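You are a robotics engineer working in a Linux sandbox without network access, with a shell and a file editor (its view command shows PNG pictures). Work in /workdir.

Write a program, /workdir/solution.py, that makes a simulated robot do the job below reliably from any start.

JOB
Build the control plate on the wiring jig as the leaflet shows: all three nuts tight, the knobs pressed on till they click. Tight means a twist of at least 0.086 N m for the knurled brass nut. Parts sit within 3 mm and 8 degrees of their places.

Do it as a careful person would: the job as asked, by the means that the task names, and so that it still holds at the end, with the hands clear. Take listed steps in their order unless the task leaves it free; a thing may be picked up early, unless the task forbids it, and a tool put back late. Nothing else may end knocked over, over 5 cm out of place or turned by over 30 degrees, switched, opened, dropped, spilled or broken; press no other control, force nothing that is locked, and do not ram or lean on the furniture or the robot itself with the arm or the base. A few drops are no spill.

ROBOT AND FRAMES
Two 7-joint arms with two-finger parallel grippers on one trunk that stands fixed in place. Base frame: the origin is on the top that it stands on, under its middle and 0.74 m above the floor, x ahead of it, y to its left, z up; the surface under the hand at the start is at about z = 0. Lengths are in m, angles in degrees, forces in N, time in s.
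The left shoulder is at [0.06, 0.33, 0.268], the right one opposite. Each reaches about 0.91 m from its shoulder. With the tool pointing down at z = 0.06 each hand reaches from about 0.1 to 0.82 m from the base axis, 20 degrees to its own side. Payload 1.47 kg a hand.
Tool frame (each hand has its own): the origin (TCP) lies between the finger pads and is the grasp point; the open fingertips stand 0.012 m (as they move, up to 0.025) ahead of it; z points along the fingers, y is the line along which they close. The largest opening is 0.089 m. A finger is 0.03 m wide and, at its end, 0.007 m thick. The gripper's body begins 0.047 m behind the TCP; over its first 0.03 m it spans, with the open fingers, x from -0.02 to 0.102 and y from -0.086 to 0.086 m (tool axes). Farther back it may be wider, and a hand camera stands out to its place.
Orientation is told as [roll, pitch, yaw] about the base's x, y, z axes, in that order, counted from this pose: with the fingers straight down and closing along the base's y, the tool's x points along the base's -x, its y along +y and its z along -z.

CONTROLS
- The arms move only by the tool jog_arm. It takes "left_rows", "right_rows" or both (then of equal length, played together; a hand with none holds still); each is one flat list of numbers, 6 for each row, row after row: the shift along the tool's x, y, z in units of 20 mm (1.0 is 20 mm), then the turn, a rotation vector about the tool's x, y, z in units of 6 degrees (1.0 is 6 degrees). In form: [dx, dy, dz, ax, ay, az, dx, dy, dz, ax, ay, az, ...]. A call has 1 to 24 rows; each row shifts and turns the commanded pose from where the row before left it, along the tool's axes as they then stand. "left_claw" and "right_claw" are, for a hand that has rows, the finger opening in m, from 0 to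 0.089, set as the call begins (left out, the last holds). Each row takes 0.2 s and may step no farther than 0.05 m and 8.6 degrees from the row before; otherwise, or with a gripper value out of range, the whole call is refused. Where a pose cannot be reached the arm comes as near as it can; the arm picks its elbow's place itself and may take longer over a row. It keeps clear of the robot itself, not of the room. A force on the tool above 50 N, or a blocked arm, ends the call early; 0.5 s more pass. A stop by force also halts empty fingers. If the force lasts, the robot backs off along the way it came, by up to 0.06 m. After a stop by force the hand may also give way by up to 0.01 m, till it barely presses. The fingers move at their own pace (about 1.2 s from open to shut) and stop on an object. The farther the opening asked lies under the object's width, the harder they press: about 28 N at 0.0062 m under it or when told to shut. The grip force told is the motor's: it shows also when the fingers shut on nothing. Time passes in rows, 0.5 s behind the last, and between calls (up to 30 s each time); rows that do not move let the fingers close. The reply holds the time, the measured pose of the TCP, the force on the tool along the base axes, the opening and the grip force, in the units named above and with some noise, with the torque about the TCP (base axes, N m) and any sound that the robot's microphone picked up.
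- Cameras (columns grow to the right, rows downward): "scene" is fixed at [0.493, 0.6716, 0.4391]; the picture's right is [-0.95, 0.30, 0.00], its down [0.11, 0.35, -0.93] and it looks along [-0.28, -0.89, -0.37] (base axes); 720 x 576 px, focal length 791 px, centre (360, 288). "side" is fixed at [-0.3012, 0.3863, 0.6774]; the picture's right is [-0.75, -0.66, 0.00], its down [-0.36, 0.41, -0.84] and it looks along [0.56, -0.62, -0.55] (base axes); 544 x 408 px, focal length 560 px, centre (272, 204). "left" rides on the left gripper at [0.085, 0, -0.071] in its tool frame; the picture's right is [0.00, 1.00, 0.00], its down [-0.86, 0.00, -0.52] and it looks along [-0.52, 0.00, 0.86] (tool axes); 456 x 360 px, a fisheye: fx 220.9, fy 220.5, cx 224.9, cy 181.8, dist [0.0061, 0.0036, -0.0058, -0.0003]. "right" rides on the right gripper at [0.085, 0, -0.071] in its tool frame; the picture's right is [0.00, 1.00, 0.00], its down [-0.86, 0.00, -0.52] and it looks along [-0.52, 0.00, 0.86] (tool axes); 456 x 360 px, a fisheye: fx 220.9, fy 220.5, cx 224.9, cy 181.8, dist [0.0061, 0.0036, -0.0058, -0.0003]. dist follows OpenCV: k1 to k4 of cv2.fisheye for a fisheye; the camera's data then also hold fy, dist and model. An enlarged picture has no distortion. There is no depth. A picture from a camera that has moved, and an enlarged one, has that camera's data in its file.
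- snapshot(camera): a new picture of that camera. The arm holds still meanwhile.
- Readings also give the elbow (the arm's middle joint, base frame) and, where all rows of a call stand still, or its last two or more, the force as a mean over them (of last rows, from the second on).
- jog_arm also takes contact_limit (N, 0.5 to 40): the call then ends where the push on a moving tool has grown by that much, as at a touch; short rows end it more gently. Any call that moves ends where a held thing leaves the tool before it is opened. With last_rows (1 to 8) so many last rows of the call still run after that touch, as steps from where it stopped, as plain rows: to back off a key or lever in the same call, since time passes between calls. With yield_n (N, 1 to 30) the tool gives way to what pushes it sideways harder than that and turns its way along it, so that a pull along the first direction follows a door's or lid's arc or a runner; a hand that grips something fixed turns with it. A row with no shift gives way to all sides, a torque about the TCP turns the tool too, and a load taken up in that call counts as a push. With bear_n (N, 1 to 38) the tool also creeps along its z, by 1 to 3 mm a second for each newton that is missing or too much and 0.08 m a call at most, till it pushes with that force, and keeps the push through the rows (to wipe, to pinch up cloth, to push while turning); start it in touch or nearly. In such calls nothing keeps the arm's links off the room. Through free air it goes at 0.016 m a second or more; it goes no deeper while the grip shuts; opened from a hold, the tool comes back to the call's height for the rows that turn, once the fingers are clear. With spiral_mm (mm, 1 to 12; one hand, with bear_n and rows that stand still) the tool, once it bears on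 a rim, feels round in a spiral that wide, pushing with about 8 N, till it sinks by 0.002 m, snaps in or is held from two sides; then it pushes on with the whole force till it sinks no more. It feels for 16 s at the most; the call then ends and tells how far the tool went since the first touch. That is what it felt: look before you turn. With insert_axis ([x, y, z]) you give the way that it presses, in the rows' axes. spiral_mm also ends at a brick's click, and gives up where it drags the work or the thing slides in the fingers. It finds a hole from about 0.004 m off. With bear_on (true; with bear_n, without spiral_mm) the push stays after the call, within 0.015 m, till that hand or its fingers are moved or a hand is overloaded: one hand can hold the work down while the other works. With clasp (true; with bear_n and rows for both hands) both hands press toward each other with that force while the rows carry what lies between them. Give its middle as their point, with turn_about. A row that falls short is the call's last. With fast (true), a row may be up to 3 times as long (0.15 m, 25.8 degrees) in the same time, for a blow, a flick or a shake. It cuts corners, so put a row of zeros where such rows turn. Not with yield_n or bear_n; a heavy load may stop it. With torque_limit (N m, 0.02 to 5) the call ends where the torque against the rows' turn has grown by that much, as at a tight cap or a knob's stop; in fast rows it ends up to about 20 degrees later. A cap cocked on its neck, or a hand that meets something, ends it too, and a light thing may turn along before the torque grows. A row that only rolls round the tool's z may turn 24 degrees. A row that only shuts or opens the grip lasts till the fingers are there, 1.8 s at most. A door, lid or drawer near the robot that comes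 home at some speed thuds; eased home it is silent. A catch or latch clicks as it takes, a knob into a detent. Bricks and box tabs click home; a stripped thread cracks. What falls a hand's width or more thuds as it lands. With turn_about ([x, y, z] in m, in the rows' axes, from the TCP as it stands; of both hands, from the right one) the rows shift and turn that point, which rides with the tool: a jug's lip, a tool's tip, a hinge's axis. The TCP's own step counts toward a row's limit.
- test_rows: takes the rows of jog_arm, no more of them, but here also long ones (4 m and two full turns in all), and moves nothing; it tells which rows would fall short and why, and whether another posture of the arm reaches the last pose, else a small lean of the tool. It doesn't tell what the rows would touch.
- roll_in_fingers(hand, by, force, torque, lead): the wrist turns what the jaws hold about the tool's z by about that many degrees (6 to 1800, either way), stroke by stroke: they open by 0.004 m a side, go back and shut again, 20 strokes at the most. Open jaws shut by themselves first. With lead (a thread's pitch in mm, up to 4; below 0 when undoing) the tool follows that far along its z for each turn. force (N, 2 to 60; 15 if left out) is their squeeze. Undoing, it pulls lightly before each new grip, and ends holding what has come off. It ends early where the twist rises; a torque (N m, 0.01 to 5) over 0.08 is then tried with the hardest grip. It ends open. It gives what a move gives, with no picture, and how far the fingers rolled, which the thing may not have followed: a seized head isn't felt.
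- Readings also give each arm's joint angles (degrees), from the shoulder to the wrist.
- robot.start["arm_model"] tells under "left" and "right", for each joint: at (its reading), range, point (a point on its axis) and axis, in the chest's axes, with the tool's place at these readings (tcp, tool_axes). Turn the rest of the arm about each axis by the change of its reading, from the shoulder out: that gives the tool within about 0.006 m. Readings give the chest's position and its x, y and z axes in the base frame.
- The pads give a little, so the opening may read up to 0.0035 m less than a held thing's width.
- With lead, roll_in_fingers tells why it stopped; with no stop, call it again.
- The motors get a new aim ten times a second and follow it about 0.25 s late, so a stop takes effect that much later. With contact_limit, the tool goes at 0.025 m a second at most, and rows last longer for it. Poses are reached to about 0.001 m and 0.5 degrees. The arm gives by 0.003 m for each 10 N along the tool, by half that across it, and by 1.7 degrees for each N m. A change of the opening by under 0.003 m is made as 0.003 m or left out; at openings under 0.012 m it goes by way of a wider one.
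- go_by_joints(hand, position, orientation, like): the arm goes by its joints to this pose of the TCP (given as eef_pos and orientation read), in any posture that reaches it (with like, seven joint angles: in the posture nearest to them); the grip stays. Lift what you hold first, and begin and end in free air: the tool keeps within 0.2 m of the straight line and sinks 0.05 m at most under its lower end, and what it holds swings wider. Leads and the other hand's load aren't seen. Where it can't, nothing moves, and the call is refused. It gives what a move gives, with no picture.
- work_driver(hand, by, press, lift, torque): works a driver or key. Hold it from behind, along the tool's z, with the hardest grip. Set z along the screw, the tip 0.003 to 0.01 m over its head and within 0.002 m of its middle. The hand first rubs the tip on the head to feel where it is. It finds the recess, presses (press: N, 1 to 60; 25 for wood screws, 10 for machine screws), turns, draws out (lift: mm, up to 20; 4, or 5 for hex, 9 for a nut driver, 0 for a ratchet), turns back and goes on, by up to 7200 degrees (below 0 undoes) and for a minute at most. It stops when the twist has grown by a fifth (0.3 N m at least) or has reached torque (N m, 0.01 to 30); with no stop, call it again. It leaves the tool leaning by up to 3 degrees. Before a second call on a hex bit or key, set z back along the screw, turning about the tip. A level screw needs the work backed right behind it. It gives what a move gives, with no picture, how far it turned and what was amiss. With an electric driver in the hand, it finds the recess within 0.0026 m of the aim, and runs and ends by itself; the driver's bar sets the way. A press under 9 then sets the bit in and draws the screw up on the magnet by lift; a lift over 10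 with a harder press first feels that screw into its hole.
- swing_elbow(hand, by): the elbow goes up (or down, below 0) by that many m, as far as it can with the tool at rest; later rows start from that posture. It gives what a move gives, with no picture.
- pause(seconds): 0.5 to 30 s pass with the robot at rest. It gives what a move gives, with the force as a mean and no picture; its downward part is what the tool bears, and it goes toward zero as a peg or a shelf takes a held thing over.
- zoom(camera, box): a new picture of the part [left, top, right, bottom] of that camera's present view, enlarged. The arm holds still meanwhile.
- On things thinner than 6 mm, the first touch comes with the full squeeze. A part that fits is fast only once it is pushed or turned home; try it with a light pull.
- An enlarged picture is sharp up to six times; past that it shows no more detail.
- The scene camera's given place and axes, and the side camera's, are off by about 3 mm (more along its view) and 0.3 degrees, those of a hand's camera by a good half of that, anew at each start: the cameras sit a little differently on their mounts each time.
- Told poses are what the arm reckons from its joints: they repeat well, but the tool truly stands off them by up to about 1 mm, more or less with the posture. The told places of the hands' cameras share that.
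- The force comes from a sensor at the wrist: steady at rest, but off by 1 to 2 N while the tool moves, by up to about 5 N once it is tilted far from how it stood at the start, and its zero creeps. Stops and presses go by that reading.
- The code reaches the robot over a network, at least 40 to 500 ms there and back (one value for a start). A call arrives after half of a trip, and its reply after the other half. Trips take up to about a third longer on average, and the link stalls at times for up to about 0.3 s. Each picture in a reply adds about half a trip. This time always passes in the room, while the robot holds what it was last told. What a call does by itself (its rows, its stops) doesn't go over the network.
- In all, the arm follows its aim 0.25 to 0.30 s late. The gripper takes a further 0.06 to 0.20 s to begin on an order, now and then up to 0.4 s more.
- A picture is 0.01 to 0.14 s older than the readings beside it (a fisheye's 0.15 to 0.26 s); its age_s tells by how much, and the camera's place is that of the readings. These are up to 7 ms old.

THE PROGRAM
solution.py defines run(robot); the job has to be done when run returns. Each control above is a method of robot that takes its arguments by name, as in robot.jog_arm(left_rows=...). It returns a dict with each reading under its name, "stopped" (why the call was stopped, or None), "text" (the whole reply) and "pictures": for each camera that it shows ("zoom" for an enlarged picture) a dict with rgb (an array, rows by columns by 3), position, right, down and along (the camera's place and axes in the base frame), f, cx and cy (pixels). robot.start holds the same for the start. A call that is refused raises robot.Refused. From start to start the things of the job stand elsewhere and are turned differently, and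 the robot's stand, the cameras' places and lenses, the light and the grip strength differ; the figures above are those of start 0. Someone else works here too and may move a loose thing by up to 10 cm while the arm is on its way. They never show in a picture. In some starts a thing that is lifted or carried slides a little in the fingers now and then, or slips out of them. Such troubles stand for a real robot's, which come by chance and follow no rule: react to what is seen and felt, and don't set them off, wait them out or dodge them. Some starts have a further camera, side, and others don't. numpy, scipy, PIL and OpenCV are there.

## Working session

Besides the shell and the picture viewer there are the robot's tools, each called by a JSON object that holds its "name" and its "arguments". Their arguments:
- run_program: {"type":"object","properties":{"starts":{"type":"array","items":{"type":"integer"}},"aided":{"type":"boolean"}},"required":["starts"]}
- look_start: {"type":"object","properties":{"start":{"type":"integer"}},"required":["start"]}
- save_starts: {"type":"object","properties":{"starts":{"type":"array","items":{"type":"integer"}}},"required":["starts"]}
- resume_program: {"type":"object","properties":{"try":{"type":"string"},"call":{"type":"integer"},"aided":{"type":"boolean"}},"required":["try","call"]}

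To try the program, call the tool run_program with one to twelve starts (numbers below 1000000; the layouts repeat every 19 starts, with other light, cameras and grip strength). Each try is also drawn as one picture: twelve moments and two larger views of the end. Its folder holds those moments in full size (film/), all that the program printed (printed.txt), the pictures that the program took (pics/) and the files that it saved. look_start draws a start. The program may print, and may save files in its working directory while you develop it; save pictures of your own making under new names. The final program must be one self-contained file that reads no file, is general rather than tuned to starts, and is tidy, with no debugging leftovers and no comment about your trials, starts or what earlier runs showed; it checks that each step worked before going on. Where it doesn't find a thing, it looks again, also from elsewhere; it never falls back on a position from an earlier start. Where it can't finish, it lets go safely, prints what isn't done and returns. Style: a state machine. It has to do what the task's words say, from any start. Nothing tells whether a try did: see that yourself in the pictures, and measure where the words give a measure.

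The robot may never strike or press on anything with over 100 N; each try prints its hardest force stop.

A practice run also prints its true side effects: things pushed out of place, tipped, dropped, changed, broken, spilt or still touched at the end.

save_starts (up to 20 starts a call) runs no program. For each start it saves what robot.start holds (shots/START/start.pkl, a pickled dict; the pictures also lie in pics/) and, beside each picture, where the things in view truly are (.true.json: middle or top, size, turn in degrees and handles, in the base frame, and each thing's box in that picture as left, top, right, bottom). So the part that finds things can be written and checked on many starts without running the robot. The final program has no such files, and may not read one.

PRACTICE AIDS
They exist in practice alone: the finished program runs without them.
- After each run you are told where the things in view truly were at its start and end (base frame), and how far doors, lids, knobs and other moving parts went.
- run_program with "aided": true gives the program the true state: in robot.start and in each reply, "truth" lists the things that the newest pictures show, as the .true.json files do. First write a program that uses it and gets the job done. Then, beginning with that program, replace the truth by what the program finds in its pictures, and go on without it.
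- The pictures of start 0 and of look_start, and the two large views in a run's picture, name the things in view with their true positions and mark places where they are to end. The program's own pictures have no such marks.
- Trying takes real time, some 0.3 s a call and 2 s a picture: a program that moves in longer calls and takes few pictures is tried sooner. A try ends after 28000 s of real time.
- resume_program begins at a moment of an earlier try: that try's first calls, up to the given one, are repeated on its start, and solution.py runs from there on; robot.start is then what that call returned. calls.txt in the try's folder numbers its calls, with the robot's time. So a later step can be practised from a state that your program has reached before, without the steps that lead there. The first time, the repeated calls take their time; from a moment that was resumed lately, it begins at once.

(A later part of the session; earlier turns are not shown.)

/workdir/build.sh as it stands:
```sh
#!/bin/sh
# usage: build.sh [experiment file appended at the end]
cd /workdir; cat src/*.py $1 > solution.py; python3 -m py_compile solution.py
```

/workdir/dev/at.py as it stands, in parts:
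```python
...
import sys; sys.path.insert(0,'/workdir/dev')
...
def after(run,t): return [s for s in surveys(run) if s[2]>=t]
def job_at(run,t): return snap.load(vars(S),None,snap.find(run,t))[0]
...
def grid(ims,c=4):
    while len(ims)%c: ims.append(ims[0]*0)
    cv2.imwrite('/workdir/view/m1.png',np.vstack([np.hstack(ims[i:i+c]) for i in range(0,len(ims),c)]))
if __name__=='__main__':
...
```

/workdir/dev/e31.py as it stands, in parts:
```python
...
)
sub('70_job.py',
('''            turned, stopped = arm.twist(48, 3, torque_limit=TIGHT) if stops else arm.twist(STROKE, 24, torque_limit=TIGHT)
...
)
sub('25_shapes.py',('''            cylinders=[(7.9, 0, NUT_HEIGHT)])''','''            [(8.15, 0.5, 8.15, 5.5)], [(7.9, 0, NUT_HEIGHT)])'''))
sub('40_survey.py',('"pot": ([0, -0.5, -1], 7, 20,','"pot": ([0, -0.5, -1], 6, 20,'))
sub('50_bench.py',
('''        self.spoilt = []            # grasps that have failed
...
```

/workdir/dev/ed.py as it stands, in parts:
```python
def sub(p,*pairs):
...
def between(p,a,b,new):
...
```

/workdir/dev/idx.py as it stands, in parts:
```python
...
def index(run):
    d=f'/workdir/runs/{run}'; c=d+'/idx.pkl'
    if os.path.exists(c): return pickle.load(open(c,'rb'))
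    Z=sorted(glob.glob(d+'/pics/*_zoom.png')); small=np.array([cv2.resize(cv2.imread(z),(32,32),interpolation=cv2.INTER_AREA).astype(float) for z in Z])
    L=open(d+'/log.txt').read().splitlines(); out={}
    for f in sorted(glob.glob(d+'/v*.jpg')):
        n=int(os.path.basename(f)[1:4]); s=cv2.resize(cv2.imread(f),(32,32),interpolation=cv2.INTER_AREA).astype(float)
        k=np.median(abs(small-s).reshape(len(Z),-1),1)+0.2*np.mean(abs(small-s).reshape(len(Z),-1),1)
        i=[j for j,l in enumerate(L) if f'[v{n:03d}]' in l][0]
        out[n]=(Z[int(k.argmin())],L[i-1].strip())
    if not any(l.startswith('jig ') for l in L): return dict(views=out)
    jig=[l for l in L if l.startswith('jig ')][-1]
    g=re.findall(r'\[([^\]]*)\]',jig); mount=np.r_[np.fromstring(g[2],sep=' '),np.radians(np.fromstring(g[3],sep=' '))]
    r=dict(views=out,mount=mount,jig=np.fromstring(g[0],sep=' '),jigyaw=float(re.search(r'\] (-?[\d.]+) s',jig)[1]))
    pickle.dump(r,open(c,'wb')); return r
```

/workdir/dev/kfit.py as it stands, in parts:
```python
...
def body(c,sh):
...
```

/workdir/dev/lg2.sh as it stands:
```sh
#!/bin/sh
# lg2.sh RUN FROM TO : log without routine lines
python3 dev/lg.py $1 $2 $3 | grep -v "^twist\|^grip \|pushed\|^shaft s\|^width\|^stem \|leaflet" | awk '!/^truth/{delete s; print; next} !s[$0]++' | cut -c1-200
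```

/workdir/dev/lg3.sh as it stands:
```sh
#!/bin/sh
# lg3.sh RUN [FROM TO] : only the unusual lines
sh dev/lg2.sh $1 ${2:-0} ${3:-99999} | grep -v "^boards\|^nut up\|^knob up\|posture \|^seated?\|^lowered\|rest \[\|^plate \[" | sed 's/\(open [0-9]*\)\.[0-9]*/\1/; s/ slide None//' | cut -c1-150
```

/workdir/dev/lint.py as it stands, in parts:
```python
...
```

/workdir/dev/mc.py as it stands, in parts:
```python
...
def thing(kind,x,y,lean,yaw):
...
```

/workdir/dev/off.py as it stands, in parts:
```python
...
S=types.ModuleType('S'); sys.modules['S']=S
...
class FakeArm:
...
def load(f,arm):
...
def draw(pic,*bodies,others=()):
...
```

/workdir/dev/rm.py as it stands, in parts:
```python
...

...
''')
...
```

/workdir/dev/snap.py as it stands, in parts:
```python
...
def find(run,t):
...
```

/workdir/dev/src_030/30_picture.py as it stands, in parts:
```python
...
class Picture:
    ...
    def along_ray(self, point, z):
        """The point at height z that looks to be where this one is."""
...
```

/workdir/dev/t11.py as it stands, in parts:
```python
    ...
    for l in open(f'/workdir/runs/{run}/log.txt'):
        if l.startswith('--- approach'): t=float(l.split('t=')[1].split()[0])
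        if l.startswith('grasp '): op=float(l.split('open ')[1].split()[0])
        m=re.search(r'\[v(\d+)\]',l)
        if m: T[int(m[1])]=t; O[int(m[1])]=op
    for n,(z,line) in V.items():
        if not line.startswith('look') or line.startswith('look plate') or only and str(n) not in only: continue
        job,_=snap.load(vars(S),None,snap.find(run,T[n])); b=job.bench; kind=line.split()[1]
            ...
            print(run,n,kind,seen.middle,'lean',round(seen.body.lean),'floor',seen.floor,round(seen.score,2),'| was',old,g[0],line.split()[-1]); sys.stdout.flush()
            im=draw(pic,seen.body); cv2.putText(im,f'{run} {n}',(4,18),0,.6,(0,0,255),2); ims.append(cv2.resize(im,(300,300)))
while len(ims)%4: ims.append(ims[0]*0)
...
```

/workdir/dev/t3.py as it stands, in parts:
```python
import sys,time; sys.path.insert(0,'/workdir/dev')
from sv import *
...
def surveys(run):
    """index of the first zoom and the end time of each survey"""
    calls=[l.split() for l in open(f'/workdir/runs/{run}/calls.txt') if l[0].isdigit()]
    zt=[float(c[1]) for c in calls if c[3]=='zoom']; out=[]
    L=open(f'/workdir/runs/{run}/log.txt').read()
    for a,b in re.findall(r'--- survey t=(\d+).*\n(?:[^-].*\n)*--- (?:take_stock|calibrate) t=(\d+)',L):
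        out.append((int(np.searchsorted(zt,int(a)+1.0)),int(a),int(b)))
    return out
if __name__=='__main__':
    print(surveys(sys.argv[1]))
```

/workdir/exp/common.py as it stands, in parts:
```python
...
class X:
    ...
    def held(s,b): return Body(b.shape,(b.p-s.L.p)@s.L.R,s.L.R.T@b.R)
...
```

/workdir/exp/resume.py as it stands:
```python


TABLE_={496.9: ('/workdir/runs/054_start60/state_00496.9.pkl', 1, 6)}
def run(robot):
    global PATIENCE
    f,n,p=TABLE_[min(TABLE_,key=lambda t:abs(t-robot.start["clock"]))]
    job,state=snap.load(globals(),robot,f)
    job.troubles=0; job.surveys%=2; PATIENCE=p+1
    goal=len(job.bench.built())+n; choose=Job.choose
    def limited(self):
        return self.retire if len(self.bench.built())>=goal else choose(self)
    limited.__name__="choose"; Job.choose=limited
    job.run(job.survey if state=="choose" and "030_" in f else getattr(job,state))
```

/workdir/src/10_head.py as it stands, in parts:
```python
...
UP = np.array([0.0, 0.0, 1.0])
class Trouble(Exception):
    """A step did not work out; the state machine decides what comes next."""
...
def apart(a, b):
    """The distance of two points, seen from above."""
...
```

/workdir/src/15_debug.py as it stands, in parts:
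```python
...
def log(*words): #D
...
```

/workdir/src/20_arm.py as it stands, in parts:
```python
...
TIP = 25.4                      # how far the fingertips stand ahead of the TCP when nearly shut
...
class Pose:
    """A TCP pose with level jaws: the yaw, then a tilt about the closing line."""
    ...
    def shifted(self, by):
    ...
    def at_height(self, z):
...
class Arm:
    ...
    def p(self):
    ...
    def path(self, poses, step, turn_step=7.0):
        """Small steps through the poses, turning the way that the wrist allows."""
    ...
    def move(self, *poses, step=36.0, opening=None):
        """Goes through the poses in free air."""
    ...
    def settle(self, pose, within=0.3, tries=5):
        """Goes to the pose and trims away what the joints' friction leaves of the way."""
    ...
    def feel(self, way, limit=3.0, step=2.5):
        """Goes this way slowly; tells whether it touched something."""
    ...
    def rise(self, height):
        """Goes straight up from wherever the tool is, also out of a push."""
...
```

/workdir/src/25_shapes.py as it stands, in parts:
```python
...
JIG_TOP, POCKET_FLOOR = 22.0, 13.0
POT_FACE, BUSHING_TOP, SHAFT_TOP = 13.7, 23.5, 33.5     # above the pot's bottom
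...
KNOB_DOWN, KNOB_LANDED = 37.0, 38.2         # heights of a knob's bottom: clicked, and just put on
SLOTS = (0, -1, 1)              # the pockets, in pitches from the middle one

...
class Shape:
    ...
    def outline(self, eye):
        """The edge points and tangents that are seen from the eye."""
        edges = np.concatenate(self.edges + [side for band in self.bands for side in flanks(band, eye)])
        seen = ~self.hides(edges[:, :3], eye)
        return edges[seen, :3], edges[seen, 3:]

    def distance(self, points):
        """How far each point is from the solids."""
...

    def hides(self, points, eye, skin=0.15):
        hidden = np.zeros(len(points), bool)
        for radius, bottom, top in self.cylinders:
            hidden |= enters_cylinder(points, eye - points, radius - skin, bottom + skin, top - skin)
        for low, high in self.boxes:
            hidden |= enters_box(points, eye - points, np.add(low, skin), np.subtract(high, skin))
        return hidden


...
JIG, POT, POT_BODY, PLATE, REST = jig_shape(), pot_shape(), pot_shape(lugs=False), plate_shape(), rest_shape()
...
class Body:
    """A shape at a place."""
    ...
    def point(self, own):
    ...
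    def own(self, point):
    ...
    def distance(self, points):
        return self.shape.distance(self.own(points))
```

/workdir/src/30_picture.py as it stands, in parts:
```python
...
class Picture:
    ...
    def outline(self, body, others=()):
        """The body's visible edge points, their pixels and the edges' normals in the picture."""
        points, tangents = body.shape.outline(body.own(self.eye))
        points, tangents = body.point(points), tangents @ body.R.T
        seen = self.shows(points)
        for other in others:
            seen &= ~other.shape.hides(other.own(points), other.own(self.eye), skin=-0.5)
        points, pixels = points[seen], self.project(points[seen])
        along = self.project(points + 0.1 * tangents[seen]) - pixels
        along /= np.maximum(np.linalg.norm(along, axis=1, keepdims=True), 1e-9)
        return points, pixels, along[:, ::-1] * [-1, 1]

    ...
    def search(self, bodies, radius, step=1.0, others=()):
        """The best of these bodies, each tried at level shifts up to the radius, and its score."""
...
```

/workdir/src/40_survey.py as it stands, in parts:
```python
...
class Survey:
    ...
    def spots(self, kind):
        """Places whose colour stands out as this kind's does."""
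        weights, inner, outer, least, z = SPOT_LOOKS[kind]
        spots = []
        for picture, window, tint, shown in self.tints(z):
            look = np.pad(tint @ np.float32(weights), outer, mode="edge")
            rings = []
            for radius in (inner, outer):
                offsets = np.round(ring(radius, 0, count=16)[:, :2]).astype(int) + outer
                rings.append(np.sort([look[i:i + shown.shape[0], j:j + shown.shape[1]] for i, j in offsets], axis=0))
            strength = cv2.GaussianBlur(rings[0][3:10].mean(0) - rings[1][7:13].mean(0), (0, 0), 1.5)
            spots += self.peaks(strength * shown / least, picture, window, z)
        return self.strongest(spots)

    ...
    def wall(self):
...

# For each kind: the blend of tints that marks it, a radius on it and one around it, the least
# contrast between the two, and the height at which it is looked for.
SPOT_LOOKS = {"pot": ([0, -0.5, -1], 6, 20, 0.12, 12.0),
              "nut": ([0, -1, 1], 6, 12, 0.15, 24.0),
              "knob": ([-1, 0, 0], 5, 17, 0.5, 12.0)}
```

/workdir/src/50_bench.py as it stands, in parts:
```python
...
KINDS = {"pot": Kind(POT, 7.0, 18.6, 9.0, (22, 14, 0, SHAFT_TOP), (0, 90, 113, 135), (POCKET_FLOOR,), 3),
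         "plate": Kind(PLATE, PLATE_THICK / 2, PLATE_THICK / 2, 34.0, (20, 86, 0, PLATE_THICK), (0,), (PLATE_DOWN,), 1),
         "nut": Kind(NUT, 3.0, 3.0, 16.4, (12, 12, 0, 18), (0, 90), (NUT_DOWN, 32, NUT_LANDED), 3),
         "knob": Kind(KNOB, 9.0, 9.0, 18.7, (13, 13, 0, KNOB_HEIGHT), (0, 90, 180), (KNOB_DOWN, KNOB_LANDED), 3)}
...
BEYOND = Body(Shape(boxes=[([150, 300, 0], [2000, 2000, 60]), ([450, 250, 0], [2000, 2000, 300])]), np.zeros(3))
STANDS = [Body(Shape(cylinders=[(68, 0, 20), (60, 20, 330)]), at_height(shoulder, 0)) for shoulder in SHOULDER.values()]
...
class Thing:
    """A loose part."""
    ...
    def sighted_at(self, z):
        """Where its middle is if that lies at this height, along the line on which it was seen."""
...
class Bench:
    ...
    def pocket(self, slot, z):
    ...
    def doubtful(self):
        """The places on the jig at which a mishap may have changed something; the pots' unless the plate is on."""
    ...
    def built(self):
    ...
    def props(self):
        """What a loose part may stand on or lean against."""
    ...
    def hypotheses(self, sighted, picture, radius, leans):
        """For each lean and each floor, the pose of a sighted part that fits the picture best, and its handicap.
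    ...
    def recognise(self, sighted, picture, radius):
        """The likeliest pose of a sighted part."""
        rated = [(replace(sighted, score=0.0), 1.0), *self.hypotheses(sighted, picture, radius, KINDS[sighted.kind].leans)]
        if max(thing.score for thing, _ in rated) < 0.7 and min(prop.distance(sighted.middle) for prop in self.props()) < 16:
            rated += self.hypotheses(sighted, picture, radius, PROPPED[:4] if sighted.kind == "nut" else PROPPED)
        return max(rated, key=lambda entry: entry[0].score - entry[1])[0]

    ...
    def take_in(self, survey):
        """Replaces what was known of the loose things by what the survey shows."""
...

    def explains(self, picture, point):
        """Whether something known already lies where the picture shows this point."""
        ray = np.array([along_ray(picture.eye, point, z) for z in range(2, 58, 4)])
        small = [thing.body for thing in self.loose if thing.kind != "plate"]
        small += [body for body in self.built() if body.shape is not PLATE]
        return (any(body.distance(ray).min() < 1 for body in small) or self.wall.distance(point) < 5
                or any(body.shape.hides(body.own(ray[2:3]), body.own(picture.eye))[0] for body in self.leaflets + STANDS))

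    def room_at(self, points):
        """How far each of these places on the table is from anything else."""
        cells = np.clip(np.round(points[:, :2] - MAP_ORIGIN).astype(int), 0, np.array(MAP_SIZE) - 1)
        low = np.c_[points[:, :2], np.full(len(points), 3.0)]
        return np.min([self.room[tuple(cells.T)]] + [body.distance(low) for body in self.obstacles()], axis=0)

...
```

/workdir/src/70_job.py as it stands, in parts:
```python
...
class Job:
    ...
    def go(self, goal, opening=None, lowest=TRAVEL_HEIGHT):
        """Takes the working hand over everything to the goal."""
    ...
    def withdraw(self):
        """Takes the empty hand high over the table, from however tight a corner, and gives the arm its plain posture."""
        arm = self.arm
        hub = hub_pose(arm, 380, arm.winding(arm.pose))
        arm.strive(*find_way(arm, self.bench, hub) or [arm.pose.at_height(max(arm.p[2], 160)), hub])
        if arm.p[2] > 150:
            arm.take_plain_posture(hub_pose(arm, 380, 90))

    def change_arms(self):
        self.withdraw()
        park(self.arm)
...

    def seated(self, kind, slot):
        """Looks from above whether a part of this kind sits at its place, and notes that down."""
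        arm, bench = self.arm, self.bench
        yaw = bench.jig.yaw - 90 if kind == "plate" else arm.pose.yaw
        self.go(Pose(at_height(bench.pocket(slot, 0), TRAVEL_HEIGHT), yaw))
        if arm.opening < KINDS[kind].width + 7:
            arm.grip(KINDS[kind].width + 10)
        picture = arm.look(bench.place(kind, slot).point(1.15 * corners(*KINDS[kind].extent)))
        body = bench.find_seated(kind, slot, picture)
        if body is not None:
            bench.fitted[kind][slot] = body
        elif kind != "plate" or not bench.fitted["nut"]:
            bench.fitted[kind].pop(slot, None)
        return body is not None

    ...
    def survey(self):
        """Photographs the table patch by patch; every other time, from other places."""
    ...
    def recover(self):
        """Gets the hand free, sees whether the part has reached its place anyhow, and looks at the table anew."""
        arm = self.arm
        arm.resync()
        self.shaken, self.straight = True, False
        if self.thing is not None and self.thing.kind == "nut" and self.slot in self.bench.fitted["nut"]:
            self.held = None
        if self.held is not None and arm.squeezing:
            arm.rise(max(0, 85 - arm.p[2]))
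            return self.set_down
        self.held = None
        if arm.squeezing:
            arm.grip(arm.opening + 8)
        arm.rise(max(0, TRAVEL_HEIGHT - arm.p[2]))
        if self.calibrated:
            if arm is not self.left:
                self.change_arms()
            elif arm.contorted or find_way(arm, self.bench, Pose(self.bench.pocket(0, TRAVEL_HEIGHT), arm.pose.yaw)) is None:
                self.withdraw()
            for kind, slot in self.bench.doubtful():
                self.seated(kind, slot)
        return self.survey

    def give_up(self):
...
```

```bash
cd /workdir && cat > dev/t13.py <<'E'
"""t13.py RUN:id:id.. : all hypotheses on look pictures"""
import sys,time,os,re; sys.path.insert(0,'/workdir/dev')
from t3 import *
import idx
S.log=lambda *a:None
def looks(run,only):
    V=idx.index(run)['views']; t=0; T={}; O={}; op=19
    for l in open(f'/workdir/runs/{run}/log.txt'):
        if l.startswith('--- approach'): t=float(l.split('t=')[1].split()[0])
        if l.startswith('grasp '): op=float(l.split('open ')[1].split()[0])
        m=re.search(r'\[v(\d+)\]',l)
        if m: T[int(m[1])]=t; O[int(m[1])]=op
    for n,(z,line) in V.items():
        if not line.startswith('look') or line.startswith('look plate') or only and str(n) not in only: continue
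        job,_=snap.load(vars(S),None,snap.find(run,T[n])); b=job.bench; kind=line.split()[1]
        g=[np.fromstring(x,sep=' ') for x in re.findall(r'\[([^\]]*)\]',line)]; was=g[0]-g[1]
        th=min((x for x in b.loose if x.kind==kind),key=lambda x:S.apart(x.middle,was)); th.body=th.body.shifted(was-th.middle)
        yield n,b,th,load(z,FakeArm(O[n],job.left.mount))
if __name__=='__main__':
    ims=[]
    for run in sys.argv[1:]:
        run,*only=run.split(':')
        for n,b,th,pic in looks(run,only):
            H=list(b.hypotheses(th,pic,12,S.KINDS[th.kind].leans+S.PROPPED))
            H.sort(key=lambda e:e[1]-e[0].score)
            print(run,n,th.middle)
            for t,h in H[:4]:
                print('   ',t.middle,'lean',round(t.body.lean),'floor',t.floor,round(t.score,2),round(h,2))
                im=draw(pic,t.body); cv2.putText(im,f'{run} {n}',(4,18),0,.6,(0,0,255),2); ims.append(cv2.resize(im,(300,300)))
    while len(ims)%4: ims.append(ims[0]*0)
    cv2.imwrite('/workdir/view/m1.png',np.vstack([np.hstack(ims[i:i+4]) for i in range(0,len(ims),4)]))
E
python3 dev/t13.py 057_start87:45:66:71; sh dev/lg3.sh 057_start87 1291 2400 | grep -v "^plate up\|^knob lying" | cut -c1-170 | head -90
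```

```text
057_start87 45 [261.1 -97.4  42.6]
    [259.36 -99.73  32.68] lean 19 floor 22.0 0.71 0.18
    [260.59 -94.47  29.  ] lean 0 floor 22.0 0.35 0.17
    [262.89 -95.27  34.76] lean 32 floor 22.0 0.4 0.27
    [250.   -96.45  34.93] lean 113 floor 22.0 0.39 0.29
057_start87 66 [261.4 -97.7  42.3]
    [259.69 -99.48  32.67] lean 19 floor 22.0 0.75 0.16
    [ 259.11 -101.39   35.25] lean 23 floor 22.0 0.55 0.23
    [259.85 -94.77  29.  ] lean 0 floor 22.0 0.43 0.2
    [ 259.19 -100.99   34.41] lean 117 floor 22.0 0.49 0.3
057_start87 71 [ 253.8 -104.7   42.1]
    [259.82 -99.63  32.65] lean 20 floor 22.0 0.8 0.32
    [260.04 -99.52  26.19] lean 19 floor 15.5 0.73 0.28
    [260.02 -99.25  23.7 ] lean 19 floor 13.0 0.67 0.3
    [260.1  -99.49  25.84] lean 31 floor 13.0 0.49 0.27
TROUBLE in choose: no pot is in sight
<recover 1291> seated? pot 1 off [-1.5 -0. 0.] lean 0.7 yaw 0.1 s0.25 [v049]
pot lying 115 [375.1 -129.7 29.1] yaw 88 floor 16 s0.34
<approach 1370> grasp left pot [397.3 -117.3 44.6] yaw 209 tilt 0 open 19 cost 3.9
look pot lean 121 to -95 [380.2 -123.3 28.4] moved [5.1 6.4 -0.7] yaw -34 floor 16 s0.47 [v052]
TROUBLE in approach: the pot is not at [375. -130. 29.]
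<recover 1399> seated? pot 1 off [1.6 0.3 0.] lean 1.5 yaw -1.6 s0.35 [v053]
TROUBLE in choose: no pot is in sight
<recover 1472> seated? pot 1 off [-1.5 -0.2 0.] lean 0.4 yaw -1.8 s0.29 [v056]
pot lying 133 [261.4 -97.4 42.6] yaw 57 floor 22 s0.25
<approach 1549> grasp left pot [254.4 -104.6 59.9] yaw 46 tilt 0 open 34 cost 15.3
look pot lean 97 to 59 [258.8 -100.1 33.2] moved [-2.6 -2.7 -9.4] yaw 154 floor 22 s0.48 [v059]
TROUBLE in approach: the pot is not at [261. -97. 43.]
<recover 1572> seated? pot 1 off [-0.9 -1.4 0.] lean 0.6 yaw 1.7 s0.27 [v060]
TROUBLE in choose: no pot is in sight
<recover 1637> seated? pot 1 off [-1.4 -0.2 0.] lean 0.2 yaw -1.8 s0.28 [v063]
pot lying 137 [261.4 -97.7 42.2] yaw 50 floor 22 s0.14
<approach 1717> grasp left pot [261.1 -97.6 59.4] yaw 75 tilt 0 open 39 cost 20.4
look pot lean 114 to 76 [259.1 -101.2 34.8] moved [-2.3 -3.5 -7.5] yaw -123 floor 22 s0.47 [v066]
TROUBLE in approach: the pot is not at [261. -98. 42.]
<recover 1741> seated? pot 1 off [-0.4 -1.6 0.] lean 0.4 yaw -1.3 s0.33 [v067]
pot lying 136 [261. -96.4 42.3] yaw 48 floor 22 s0.08
<approach 1807> grasp left pot [253.8 -103.4 59.6] yaw 44 tilt 0 open 34 cost 16.5
look pot lean 139 to 37 [253.8 -104.6 42.1] moved [-7.1 -8.2 -0.2] yaw -148 floor 22 s0.60 [v070]
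grasp left pot [262.1 -98.3 61.3] yaw 37 tilt 50 open 34 cost 13.9
look pot lean 138 to -46 [258.7 -97.7 33.2] moved [4.9 7. -8.9] yaw 167 floor 13 s0.58 [v071]
grasp left pot [255.5 -97.7 49.9] yaw 89 tilt 0 open 46 cost 23.7
look pot lean 20 to 95 [259.4 -99.7 32.7] moved [0.6 -2. -0.5] yaw 174 floor 22 s0.76 [v072]
grasp left pot [259. -95.9 68.3] yaw 90 tilt 0 open 19 cost 0.8
look pot lean 19 to 95 [259.4 -99.7 32.7] moved [0. 0. 0.] yaw 174 floor 22 s0.78 [v073]
<take 1858> at grasp off [-0. -0. 0.1]
<set_down 1875> set down at [280.6 77. 3.5] lean 19 touch True
<recover 1886> seated? pot 1 off [1. -1.2 0.] lean 1.0 yaw 1.4 s0.30 [v074]
pot upright 0 [279.9 79.7 7.] yaw -153 floor 0 s0.74
<approach 1952> grasp left pot [279.9 79.7 38.9] yaw 45 tilt 0 open 19 cost 0.2
look pot lean 0 to 0 [279.9 79.3 7.] moved [-0. -0.4 -0.] yaw -153 floor 0 s0.82 [v077]
grasp left pot [279.9 79.3 38.9] yaw 45 tilt 0 open 19 cost 0.2
<take 1970> at grasp off [0.6 -0.6 0.5]
<fit_pot 1987> held [-0.6 0.3 39.4] moved [-0.7 0.3 0.] lean 1.0 yaw 179.8 s0.84 [v078]
<straighten 2036> seated? pot 0 off [-1.2 1.1 -0.1] lean 0.3 yaw 1.4 s0.84 [v081]
<approach 2091> grasp left plate [355. -62.5 37.5] yaw 103 tilt 0 open 44 cost 0.0
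look plate lean 0 to 0 [354.7 -62.3 15.2] moved [-0.4 0.2 -0.1] yaw 13 floor 14 s0.90 [v086]
grasp left plate [354.7 -62.3 37.4] yaw 103 tilt 0 open 44 cost 0.0
<take 2096> at grasp off [-0.1 -0.1 0.2]
<fit_plate 2112> DROP ('plate', 0) at [292.4 -98.3 84.] row 6/10
TROUBLE in fit_plate: test drop
<recover 2119> seated? plate 0 off [-4.1 -0.9 0.] lean 0.1 yaw -3.4 s0.15 [v087]
<straighten 2186> seated? pot 0 off [0.5 0.6 -0.] lean 0.2 yaw 2.3 s0.82 [v091]
<approach 2207> grasp left plate [338.7 -82.3 37.5] yaw 84 tilt 0 open 44 cost 1.2
look plate lean 2 to -112 [336.7 -107.9 5.1] moved [0.7 -1.8 -10.1] yaw -7 floor 0 s0.83 [v094]
grasp left plate [332.7 -139.7 26.3] yaw 83 tilt 0 open 43 cost 1.3
look plate lean 2 to -112 [336.9 -108.3 5.1] moved [0.2 -0.4 -0.] yaw -7 floor 0 s0.79 [v095]
grasp left plate [332.9 -140.1 26.3] yaw 83 tilt 0 open 43 cost 1.3
<take 2221> at grasp off [0.1 0.7 -2.3]
<fit_plate 2233> held [-32.7 -0.6 21.7] moved [-0.9 -0.6 0.7] lean 1.9 yaw -0.1 s0.90 [v096]
<approach 2284> grasp left nut [275.3 -270.3 47.6] yaw 90 tilt 0 open 25 cost 0.0
look nut lean 0 to 0 [275.4 -270.6 24.] moved [0.1 -0.3 0.] yaw 0 floor 21 s0.92 [v099]
grasp left nut [275.4 -270.6 47.6] yaw 90 tilt 0 open 25 cost 0.0
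<take 2292> at grasp off [0. -0.6 0.4]
<fit_nut 2306> DROP ('nut', 0) at [258.6 -147.1 86.] row 10/13
TROUBLE in fit_nut: test drop
<recover 2313> shaft s0.33
<approach 2378> grasp left nut [257.7 -141.6 55.7] yaw 90 tilt 0 open 25 cost 5.6
look nut lean 0 to 0 [257.8 -141.5 32.1] moved [0.2 0.1 0.] yaw 0 floor 29 s0.86 [v103]
grasp left nut [257.8 -141.5 55.7] yaw 90 tilt 0 open 25 cost 5.4
```

```bash
cd /workdir && cat dev/ed.py && python3 - <<'E'
import sys; sys.path.insert(0,'dev')
from ed import *
sub('50_bench.py',
('''        if max(thing.score for thing, _ in rated) < 0.7 and min(prop.distance(sighted.middle) for prop in self.props()) < 16:
''','''        gap = min(prop.distance(sighted.sighted_at(z)) for prop in self.props() for z in (12, 30))
        if max(thing.score for thing, _ in rated) < 0.7 and gap < 16:
'''))
sub('70_job.py',
('''        arm = self.arm
        arm.settle(pose.shifted((start - (pose.p + pose.R @ self.held.p)[2]) * UP))
''','''        arm = self.arm
        pose = pose.shifted((start - (pose.p + pose.R @ self.held.p)[2]) * UP)
        if arm.p[2] > pose.p[2] + 6:
            arm.move(pose.at_height(arm.pose.p[2]))
            if arm.feel((pose.p[2] + 3 - arm.p[2]) * UP, step=4):
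                raise Trouble(f"something lies where the {self.thing.kind} is to go")
        arm.settle(pose)
'''))
E
python3 dev/at.py 057_start78:1169:300,-160,30:4 057_start92:2458:175,20,8:4 057_start88:2727:264,-99,39:4
```

```text
def sub(p,*pairs):
    p='/workdir/src/'+p; s=open(p).read()
    for a,b in pairs:
        assert s.count(a)==1,(p,a,s.count(a)); s=s.replace(a,b)
    open(p,'w').write(s)
def between(p,a,b,new):
    p='/workdir/src/'+p; s=open(p).read(); i=s.index(a); j=s.index(b,i) if b else len(s); open(p,'w').write(s[:i]+new+s[j:])
```

View /workdir/view/m1.png

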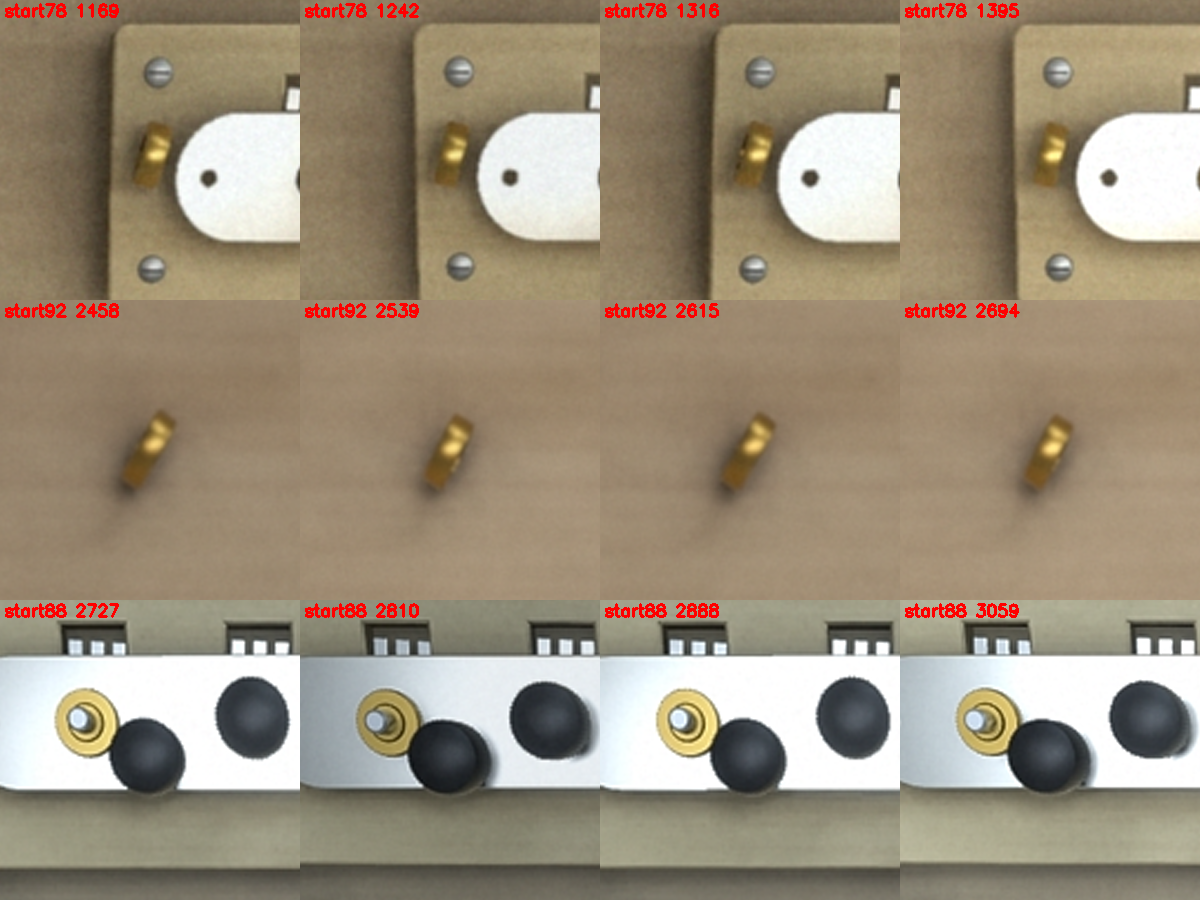

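```bash
cd /workdir && python3 - <<'E'
import sys; sys.path.insert(0,'dev')
from ed import *
sub('40_survey.py',
('''        weights, inner, outer, least, z = SPOT_LOOKS[kind]''','''        weights, inner, outer, least, z = SPOT_LOOKS[kind]'''),
('''            for radius in (inner, outer):
''','''            for radius in (outer, *inner):
'''),
('''            strength = cv2.GaussianBlur(rings[0][3:10].mean(0) - rings[1][7:13].mean(0), (0, 0), 1.5)
''','''            on, around = np.max([values[3:10].mean(0) for values in rings[1:]], axis=0), rings[0][7:13].mean(0)
            strength = cv2.GaussianBlur(on - around, (0, 0), 1.5)
'''),
('a radius on it and one around it','radii on it and one around it'),
('[0, -0.5, -1], 6, 20','[0, -0.5, -1], [6], 20'),
('[0, -1, 1], 6, 12','[0, -1, 1], [6, 2], 12'),
('[-1, 0, 0], 5, 17','[-1, 0, 0], [5], 17'))
E
cat > dev/t14.py <<'E'
"""t14.py RUN:TIME:kind[:x,y] : spots and what becomes of them"""
import sys; sys.path.insert(0,'/workdir/dev')
from at import *
S.log=lambda *a:None
for a in sys.argv[1:]:
    run,t,kind,*xy=a.split(':'); i,t0,t1=after(run,float(t))[0]
    job=job_at(run,t1); b=job.bench; sv=survey(run,i,job.left.mount); tt=time.time()
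    b.take_in(sv); print(run,t1,f'{time.time()-tt:.0f}s')
    print('  spots',[(round(s,1),p[:2].round().astype(int).tolist()) for s,p,_ in sv.spots(kind)][:20])
    for x in b.loose:
        if x.kind==kind: print('  ',x.kind,x.middle,round(x.body.lean),x.floor,round(x.score,2))
    if xy:
        q=np.array(xy[0].split(','),float)
        for s,p,pic in sv.spots(kind):
            if S.apart(p,q)<25:
                b.loose=[x for x in b.loose if S.apart(x.middle,q)>15]
                print('  at',p,'explained',b.explains(pic,p))
                spot=S.Thing(kind,S.Body(S.KINDS[kind].shape,p-S.KINDS[kind].middle*S.UP),0.0,eye=pic.eye)
                for th,h in b.hypotheses(spot,pic,7,S.KINDS[kind].leans): print('      ',th.middle,round(th.body.lean),th.floor,round(th.score,2),round(h,2))
E
python3 dev/t14.py 057_start78:1169:nut:300,-160 057_start92:2458:nut:175,20 057_start88:2727:knob:264,-99
```

```text
057_start78 1169 32s
  spots [(2.1, [307, -24]), (2.0, [308, -71]), (1.7, [303, -159]), (1.2, [307, -115])]
   nut [ 301.16 -159.71   29.91] 89 22.0 0.75
  at [ 303. -159.   24.] explained False
       [ 301.23 -159.27   25.  ] 0 22.0 0.54 0.05
       [ 301.16 -159.71   29.91] 89 22.0 0.75 0.06
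057_start92 2458 23s
  spots [(1.9, [306, -71]), (1.9, [305, -25]), (1.7, [178, 17])]
   nut [174.72  19.33   7.67] 93 0.0 0.78
  at [178.  17.  24.] explained False
       [174.82  20.92   3.  ] 0 0.0 0.36 0.02
       [174.72  19.33   7.67] 93 0.0 0.78 0.05
057_start88 2727 6s
  spots [(2.6, [255, -25]), (2.6, [254, -74]), (2.4, [558, 202]), (2.4, [574, 207]), (2.2, [263, -106]), (1.5, [500, -113]), (1.5, [501, -184]), (1.5, [500, -148]), (1.3, [537, 52]), (1.3, [526, 17]), (1.2, [516, -15]), (1.2, [581, -112]), (1.2, [567, 96]), (1.2, [487, 288]), (1.1, [-8, -27])]
  at [ 263. -106.   12.] explained True
       [265.73 -99.84  37.95] 0 28.948877556648156 0.76 0.1
       [265.12 -99.94  38.44] 89 28.948877556648156 0.67 0.07
       [265.56 -97.67  37.45] 180 28.948877556648156 0.53 0.36
```

```bash
cd /workdir && python3 - <<'E'
import sys; sys.path.insert(0,'dev')
from ed import *
between('50_bench.py','    def explains(self','    def room_at','''    def explains(self, picture, point):
        """Whether something known already lies where the picture shows this point."""
        ray = np.array([along_ray(picture.eye, point, z) for z in range(2, 58, 4)])
        if self.wall.distance(point) < 5 or BEYOND.distance(point) == 0:
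            return True
        if any(body.hides(ray[2:3], picture.eye)[0] for body in self.leaflets + STANDS):
            return True
        for plate in self.fitted["plate"].values():
            ray = ray[~plate.hides(ray, picture.eye)]
        known = [thing.body for thing in self.loose] + self.built()
        return any(body.distance(ray).min() < 1 for body in known if body.shape is not PLATE)

''')
sub('25_shapes.py',('''        return self.shape.distance(self.own(points))
''','''        return self.shape.distance(self.own(points))

    def hides(self, points, eye, skin=0.15):
        return self.shape.hides(self.own(points), self.own(eye), skin)
'''),
('''    def hides(self, points, eye, skin=0.15):
        hidden =''','''    def hides(self, points, eye, skin):
        hidden ='''),
('self.hides(edges[:, :3], eye)','self.hides(edges[:, :3], eye, SKIN)'),
('def hides(self, points, eye, skin=0.15):\n        return self','def hides(self, points, eye, skin=SKIN):\n        return self'),
('''SLOTS = (0, -1, 1)''','''SKIN = 0.15                     # how deep a line of sight may graze a solid
SLOTS = (0, -1, 1)'''))
sub('30_picture.py',('other.shape.hides(other.own(points), other.own(self.eye), skin=-0.5)','other.hides(points, self.eye, skin=-0.5)'))
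sub('70_job.py',
('''    def seated(self, kind, slot):''','''    def tamp(self, slot):
        """Feels down around a pot's shaft with the fingertips, which levels a nut that has fallen onto it askew."""
        self.go(Pose(self.bench.pocket(slot, POCKET_FLOOR + SHAFT_TOP + 18 + TIP), self.arm.pose.yaw), opening=10)
        self.arm.feel(-23 * UP)
        self.arm.rise(40)

    def seated(self, kind, slot):'''),
('''            for kind, slot in self.bench.doubtful():
''','''            for kind, slot in self.bench.doubtful():
                if kind == "nut":
                    self.tamp(slot)
'''))
E
grep -n "hides" src/*.py dev/*.py; python3 dev/t14.py 057_start88:2727:knob:264,-99; sh dev/lg3.sh 057_start85 900 1300 | cut -c1-200 | grep -v "^plate up\|^knob"
```

```text
src/25_shapes.py:80:        seen = ~self.hides(edges[:, :3], eye, SKIN)
src/25_shapes.py:91:    def hides(self, points, eye, skin):
src/25_shapes.py:199:    def hides(self, points, eye, skin=SKIN):
src/25_shapes.py:200:        return self.shape.hides(self.own(points), self.own(eye), skin)
src/30_picture.py:65:            seen &= ~other.hides(points, self.eye, skin=-0.5)
src/50_bench.py:360:        if any(body.hides(ray[2:3], picture.eye)[0] for body in self.leaflets + STANDS):
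src/50_bench.py:363:            ray = ray[~plate.hides(ray, picture.eye)]
057_start88 2727 2s
  spots [(2.6, [255, -25]), (2.6, [254, -74]), (2.4, [558, 202]), (2.4, [574, 207]), (2.2, [263, -106]), (1.5, [500, -113]), (1.5, [501, -184]), (1.5, [500, -148]), (1.3, [537, 52]), (1.3, [526, 17]), (1.2, [516, -15]), (1.2, [581, -112]), (1.2, [567, 96]), (1.2, [487, 288]), (1.1, [-8, -27])]
   knob [265.73 -99.84  37.95] 0 28.948877556648156 0.76
  at [ 263. -106.   12.] explained False
       [265.73 -99.84  37.95] 0 28.948877556648156 0.76 0.1
       [265.12 -99.94  38.44] 89 28.948877556648156 0.67 0.07
       [265.56 -97.67  37.45] 180 28.948877556648156 0.53 0.36
<approach 934> grasp left nut [337.9 -374.5 49.5] yaw 90 tilt 12 open 25 cost 11.4
look nut lean 0 to 0 [337.2 -371.4 24.] moved [-0.7 -4.3 0.] yaw 0 floor 21 s0.90 [v037]
grasp left nut [337.2 -378.8 49.5] yaw 90 tilt 12 open 25 cost 11.2
<take 964> at grasp off [-0. -0. -3.3]
<set_down 975> set down at [358.4 20.1 2.3] lean 0 touch True
<approach 990> grasp left nut [358.4 20. 26.6] yaw 120 tilt 0 open 25 cost 0.0
look nut lean 0 to 0 [359.4 19.9 3.] moved [0.9 -0.1 0.] yaw 0 floor 0 s0.93 [v038]
grasp left nut [359.4 19.9 26.6] yaw 120 tilt 0 open 25 cost 0.0
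<take 994> at grasp off [-0.6 0.4 -0.5]
<fit_nut 1006> DROP ('nut', 0) at [306.2 -168.8 86.] row 15/16
TROUBLE in fit_nut: test drop
<recover 1014> shaft s0.43
<approach 1077> grasp left nut [388.3 -374.4 50.4] yaw 75 tilt 22 open 25 cost 12.4
look nut lean 0 to 0 [386.8 -375. 24.] moved [-2.2 -3.3 0.] yaw 0 floor 21 s0.90 [v042]
grasp left nut [386.1 -377.7 50.4] yaw 75 tilt 22 open 25 cost 12.2
<take 1108> at grasp off [0.2 -0.6 -2.9]
<set_down 1122> set down at [358.8 21.2 2.6] lean 0 touch True
<approach 1136> grasp left nut [358.8 21.2 26.6] yaw 150 tilt 0 open 25 cost 0.1
look nut lean 0 to 0 [360. 20.9 3.] moved [1.2 -0.3 0.] yaw 0 floor 0 s0.95 [v043]
grasp left nut [360. 20.9 26.6] yaw 150 tilt 0 open 25 cost 0.0
<take 1142> at grasp off [0.1 -0.2 0.2]
<fit_nut 1156> held [-0.8 -0.5 26.8] moved [-0.8 -0.5 0.] lean 1.0 yaw -59.7 s0.94 [v044]
TROUBLE in fit_nut: the pot's stem is not in sight
<recover 1162> <set_down 1164> set down at [361.4 19.4 0.1] lean 1 touch True
<recover 1174> shaft s0.39
<approach 1238> grasp left nut [361.7 19.9 26.6] yaw 30 tilt 0 open 25 cost 0.0
look nut lean 0 to 0 [361.8 19.2 3.] moved [0.1 -0.8 0.] yaw 0 floor 0 s0.86 [v049]
grasp left nut [361.8 19.2 26.6] yaw 30 tilt 0 open 25 cost 0.0
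<take 1272> at grasp off [0.4 -0.4 -0.1]
<fit_nut 1289> held [0.5 -0.9 26.2] moved [0.4 -0.9 0.] lean 0.6 yaw 59.7 s0.95 [v050]
TROUBLE in fit_nut: the pot's stem is not in sight
<recover 1295> <set_down 1297> set down at [360.1 20.3 -0.2] lean 1 touch True
```

```bash
cd /workdir && python3 dev/lint.py; for r in 78 92 88; do grep -h "^--- recover" runs/057_start$r/log.txt | tr '\n' ' ' | sed 's/--- recover//g; s/\[[^]]*\]//g'; echo; done; cat dev/snap.py | head -40; cat src/15_debug.py
```

```text
undefined []
once ['fit_knob', 'fit_plate', 'fit_pot', 'fit_nut']
attrs set()
long [1151, 1195, 1212, 1258, 1572, 1730, 2029]
 t=164   t=175   t=290   t=384   t=467   t=679   t=908   t=1124   t=1169   t=1242   t=1350   t=1429   t=1508   t=1552   t=1661   t=1706   t=1780   t=1854   t=1924   t=1994   t=2063   t=2137   t=2237   t=2281   t=2374   t=2420   t=2487   t=2550   t=2616   t=2682  
 t=384   t=513   t=610   t=738   t=835   t=981   t=1206   t=1385   t=1822   t=1941   t=2348   t=2382   t=2458   t=2539   t=2615   t=2694   t=2773   t=2851   t=2953   t=3014   t=3094   t=3176   t=3256   t=3335   t=3413   t=3496   t=3573   t=3653   t=3732   t=3810   t=3887  
 t=152   t=331   t=464   t=468   t=481   t=603   t=861   t=1130   t=1376   t=1925   t=2320   t=2406   t=2490   t=2572   t=2660   t=2742   t=2820   t=2966   t=3069   t=3150   t=3231   t=3316   t=3397   t=3539   t=3648   t=3733   t=3814   t=3895   t=3977   t=4062  
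"""Snapshots of the Job for resume_program (development only)."""
import pickle,gzip,glob
class P(pickle.Pickler):
    def persistent_id(s,o):
        if o is s.robot: return 'robot'
        return s.names.get(id(o))
class U(pickle.Unpickler):
    def persistent_load(s,n): return s.robot if n=='robot' else s.G[n]
def save(G,job,state):
    pics=job.left.readings.pop('pictures',None); survey,job.last_survey=job.last_survey,None
    with gzip.open(f"state_{job.left.readings['clock']:07.1f}.pkl",'wb',1) as f:
        p=P(f); p.robot=job.robot; p.names={id(v):k for k,v in G.items() if (isinstance(v,type) and v.__module__==G['__name__']) or isinstance(v,(G['Shape'],G['Body']))}
        p.dump((job,state))
    job.last_survey=survey
def load(G,robot,f):
    u=U(gzip.open(f)); u.G=G; u.robot=robot; job,state=u.load()
    if robot is not None: job.left.readings.update({k:v for k,v in robot.start.items() if k!='pictures'})
    job.bench.__dict__.setdefault('spoilt',[]); job.bench.__dict__.setdefault('sought',[])
    job.__dict__.setdefault('shaken',False)
    job.bench.__dict__.setdefault('wall',G['Body'](G['Shape'](boxes=[([-900,-900,-900],[2000,max(-534,job.bench.jig.p[1]-408),2000])]),G['np'].zeros(3)))
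    return job,state
def find(run,t):
    return min(glob.glob(f'/workdir/runs/{run}/state_*.pkl'),key=lambda f:abs(float(f.split('state_')[1][:-4])-t))
np.set_printoptions(precision=1, suppress=True, linewidth=200) #D
SHOWN = [0] #D
def log(*words): #D
    with open("log.txt", "a") as f: print(*words, file=f) #D
def show(picture, tag, *bodies, others=()): #D
    im = picture.rgb[..., ::-1].copy(); SHOWN[0] += 1 #D
    for b in bodies: #D
        for a in picture.outline(b, others)[1]: cv2.circle(im, (int(a[0] * 16), int(a[1] * 16)), 12, (0, 255, 0), -1, cv2.LINE_AA, 4) #D
    cv2.imwrite(f"v{SHOWN[0]:03d}_{tag}.jpg", im); log(f"      [v{SHOWN[0]:03d}]") #D
def log_bench(b): #D
    for t in b.loose: log(f"  {t.kind} {t.posture} {t.body.lean:.0f} {t.middle} yaw {t.body.yaw:.0f} floor {t.floor:.0f} s{t.score:.2f}") #D
    log("  boards", [(x.p[:2].round().tolist(), (2 * x.shape.boxes[0][1][:2]).round().tolist()) for x in b.boards], "leaflets", [(x.p[:2].round().tolist(), round(x.yaw), round(x.shape.boxes[0][1][1])) for x in b.leaflets]) #D
import sys; sys.path.insert(0, "/workdir/dev"); import snap #D
def truth(job, word, near=None, out=log): #D
    if "truth" in job.robot.start: #D
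        for t in job.robot.snapshot(camera=job.arm.name)["truth"] + job.robot.snapshot(camera="scene")["truth"]: #D
            if word in t["name"] and (near is None or apart(1000 * np.array(t["centre"]), near) < 60): out("  truth", t["name"], t["centre"], t["yaw"], "tilt", t["tilt"]) #D
DROPS, DROPPED = {}, set() #D
def drop_test(job, way): #D
    key, arm = (job.thing.kind, job.slot), job.arm #D
    rng = np.random.default_rng(int(1000 * abs(job.bench.jig.p[1])) + int(10 * arm.readings["clock"])) #D
    if key in DROPPED or not DROPS: return #D
    DROPPED.add(key) #D
    if rng.random() > DROPS[key[0]]: return #D
    steps = arm.path(way, 36); k = int(rng.integers(1, len(steps) + 1)) #D
    arm.move(*steps[:k]); w = arm.opening #D
    stop = arm.jog(arm.rows(steps[k:k + 3] or steps[-1:]) + [STILL] * 2, w + 5) #D
    log(f"DROP {key} at {steps[k - 1].p} row {k}/{len(steps)}"); arm.grip(w - 10 if w > 10 else 0) #D
    raise Trouble("test drop") #D
```

```bash
cd /workdir && python3 dev/rm.py 057_start87:293:2:4 057_start88:331:2:4 057_start85:1014:1:4 057_start87:1051:1:4 057_start78:1124:1:4 057_start92:2382:1:4 057_start88:2660:1:4
```

```text
057_start87 292.7 call 174
057_start88 330.7 call 180
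057_start85 1013.8 call 674
057_start87 1051.2 call 660
057_start78 1124.5 call 888
057_start92 2382.4 call 1356
057_start88 2659.5 call 1503
```

{"name": "resume_program", "arguments": {"try": "057_start87", "call": 174}}

```text
start 87: the program ran to its end; ended at 634 s after 224 calls; force stops 0; side effects: none; picture: runs/058_start87/film.png
truly, at the start (base frame, m): control pot middle [0.139, -0.075, 0.017], turned -179.0 degrees; control pot middle [0.255, 0.007, 0.017], turned 103.0 degrees; control pot middle [0.304, 0.178, 0.017], turned 70.0 degrees; control plate middle [0.355, -0.063, 0.015], turned -77.0 degrees; knurled brass nut middle [0.226, -0.271, 0.024], turned 90.0 degrees; black dome knob middle [0.295, -0.315, 0.023], turned 70.0 degrees; knurled brass nut middle [0.276, -0.271, 0.024], turned 90.0 degrees; black dome knob middle [0.372, 0.082, 0.009], turned 163.0 degrees; knurled brass nut middle [0.326, -0.271, 0.024], turned 90.0 degrees; black dome knob middle [0.334, -0.422, 0.009], turned 34.0 degrees; control plate leaflet middle [0.571, -0.057, 0.133], turned -92.0 degrees; plate rest middle [0.355, -0.063, 0.007], turned -77.0 degrees; knob board middle [0.276, -0.299, 0.013], turned -90.0 degrees; pole piece middle [0.344, 0.246, 0.021], turned -90.0 degrees; pole piece middle [0.312, 0.246, 0.021], turned -90.0 degrees
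truly, at the end (base frame, m): control pot middle [0.25, -0.12, 0.03], turned -90.0 degrees; control pot middle [0.25, -0.075, 0.03], turned -89.0 degrees; control pot middle [0.25, -0.164, 0.03], turned -90.0 degrees; control plate middle [0.355, -0.063, 0.015], turned -77.0 degrees; knurled brass nut middle [0.226, -0.271, 0.024], turned 90.0 degrees; black dome knob middle [0.295, -0.315, 0.023], turned 70.0 degrees; knurled brass nut middle [0.276, -0.271, 0.024], turned 90.0 degrees; black dome knob middle [0.372, 0.082, 0.009], turned 163.0 degrees; knurled brass nut middle [0.326, -0.271, 0.024], turned 90.0 degrees; black dome knob middle [0.334, -0.422, 0.009], turned 34.0 degrees; plate rest middle [0.355, -0.063, 0.007], turned -77.0 degrees; control plate leaflet middle [0.571, -0.057, 0.133], turned -92.0 degrees; pole piece middle [0.28, 0.246, 0.021], turned -90.0 degrees; pole piece middle [0.312, 0.246, 0.021], turned -90.0 degrees; pole piece middle [0.248, 0.246, 0.021], turned -90.0 degrees; pole piece middle [0.344, 0.246, 0.021], turned -90.0 degrees
Not done: 1 plate not on the pots; 3 nuts not tight; 3 knobs not clicked
```

{"name": "resume_program", "arguments": {"try": "057_start88", "call": 180}}

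```text
start 88: the program ran to its end; ended at 1071 s after 425 calls; force stops 0; side effects: none; picture: runs/059_start88/film.png
truly, at the start (base frame, m): control pot middle [0.325, 0.09, 0.017], turned 7.0 degrees; control pot middle [0.383, 0.102, 0.017], turned -142.0 degrees; control pot middle [0.125, -0.127, 0.017], turned -35.0 degrees; control plate middle [0.346, -0.091, 0.015], turned -92.0 degrees; knurled brass nut middle [0.265, -0.302, 0.024], turned 118.0 degrees; black dome knob middle [0.306, -0.069, 0.009], turned -67.0 degrees; knurled brass nut middle [0.309, -0.279, 0.024], turned 118.0 degrees; black dome knob middle [0.186, -0.331, 0.009], turned -110.0 degrees; knurled brass nut middle [0.353, -0.256, 0.024], turned 118.0 degrees; black dome knob middle [0.271, -0.245, 0.009], turned -172.0 degrees; control plate leaflet middle [0.542, -0.022, 0.133], turned -89.0 degrees; knob board middle [0.322, -0.304, 0.013], turned -62.0 degrees; plate rest middle [0.346, -0.091, 0.007], turned -92.0 degrees
truly, at the end (base frame, m): control pot middle [0.245, -0.03, 0.033], turned -115.0 degrees; control pot middle [0.249, -0.024, 0.056], turned -88.0 degrees; control pot middle [0.25, -0.07, 0.03], turned -90.0 degrees; control plate middle [0.346, -0.091, 0.015], turned -92.0 degrees; knurled brass nut middle [0.265, -0.302, 0.024], turned 118.0 degrees; black dome knob middle [0.306, -0.069, 0.009], turned -67.0 degrees; knurled brass nut middle [0.309, -0.279, 0.024], turned 118.0 degrees; black dome knob middle [0.186, -0.331, 0.009], turned -110.0 degrees; knurled brass nut middle [0.353, -0.256, 0.024], turned 118.0 degrees; black dome knob middle [0.271, -0.245, 0.009], turned -172.0 degrees; plate rest middle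 [0.346, -0.091, 0.007], turned -92.0 degrees; control plate leaflet middle [0.542, -0.022, 0.133], turned -89.0 degrees; knob board middle [0.322, -0.304, 0.013], turned -62.0 degrees; pole piece middle [0.248, 0.296, 0.021], turned -90.0 degrees; pole piece middle [0.28, 0.296, 0.021], turned -90.0 degrees; pole piece middle [0.216, 0.296, 0.021], turned -90.0 degrees
Trouble in fit_pot: something lies where the pot is to go
Trouble in fit_pot: something lies where the pot is to go
Trouble in fit_pot: something lies where the pot is to go
Trouble in fit_pot: something lies where the pot is to go
Trouble in fit_pot: something lies where the pot is to go
Not done: 2 pots not in the jig; 1 plate not on the pots; 3 nuts not tight; 3 knobs not clicked
```

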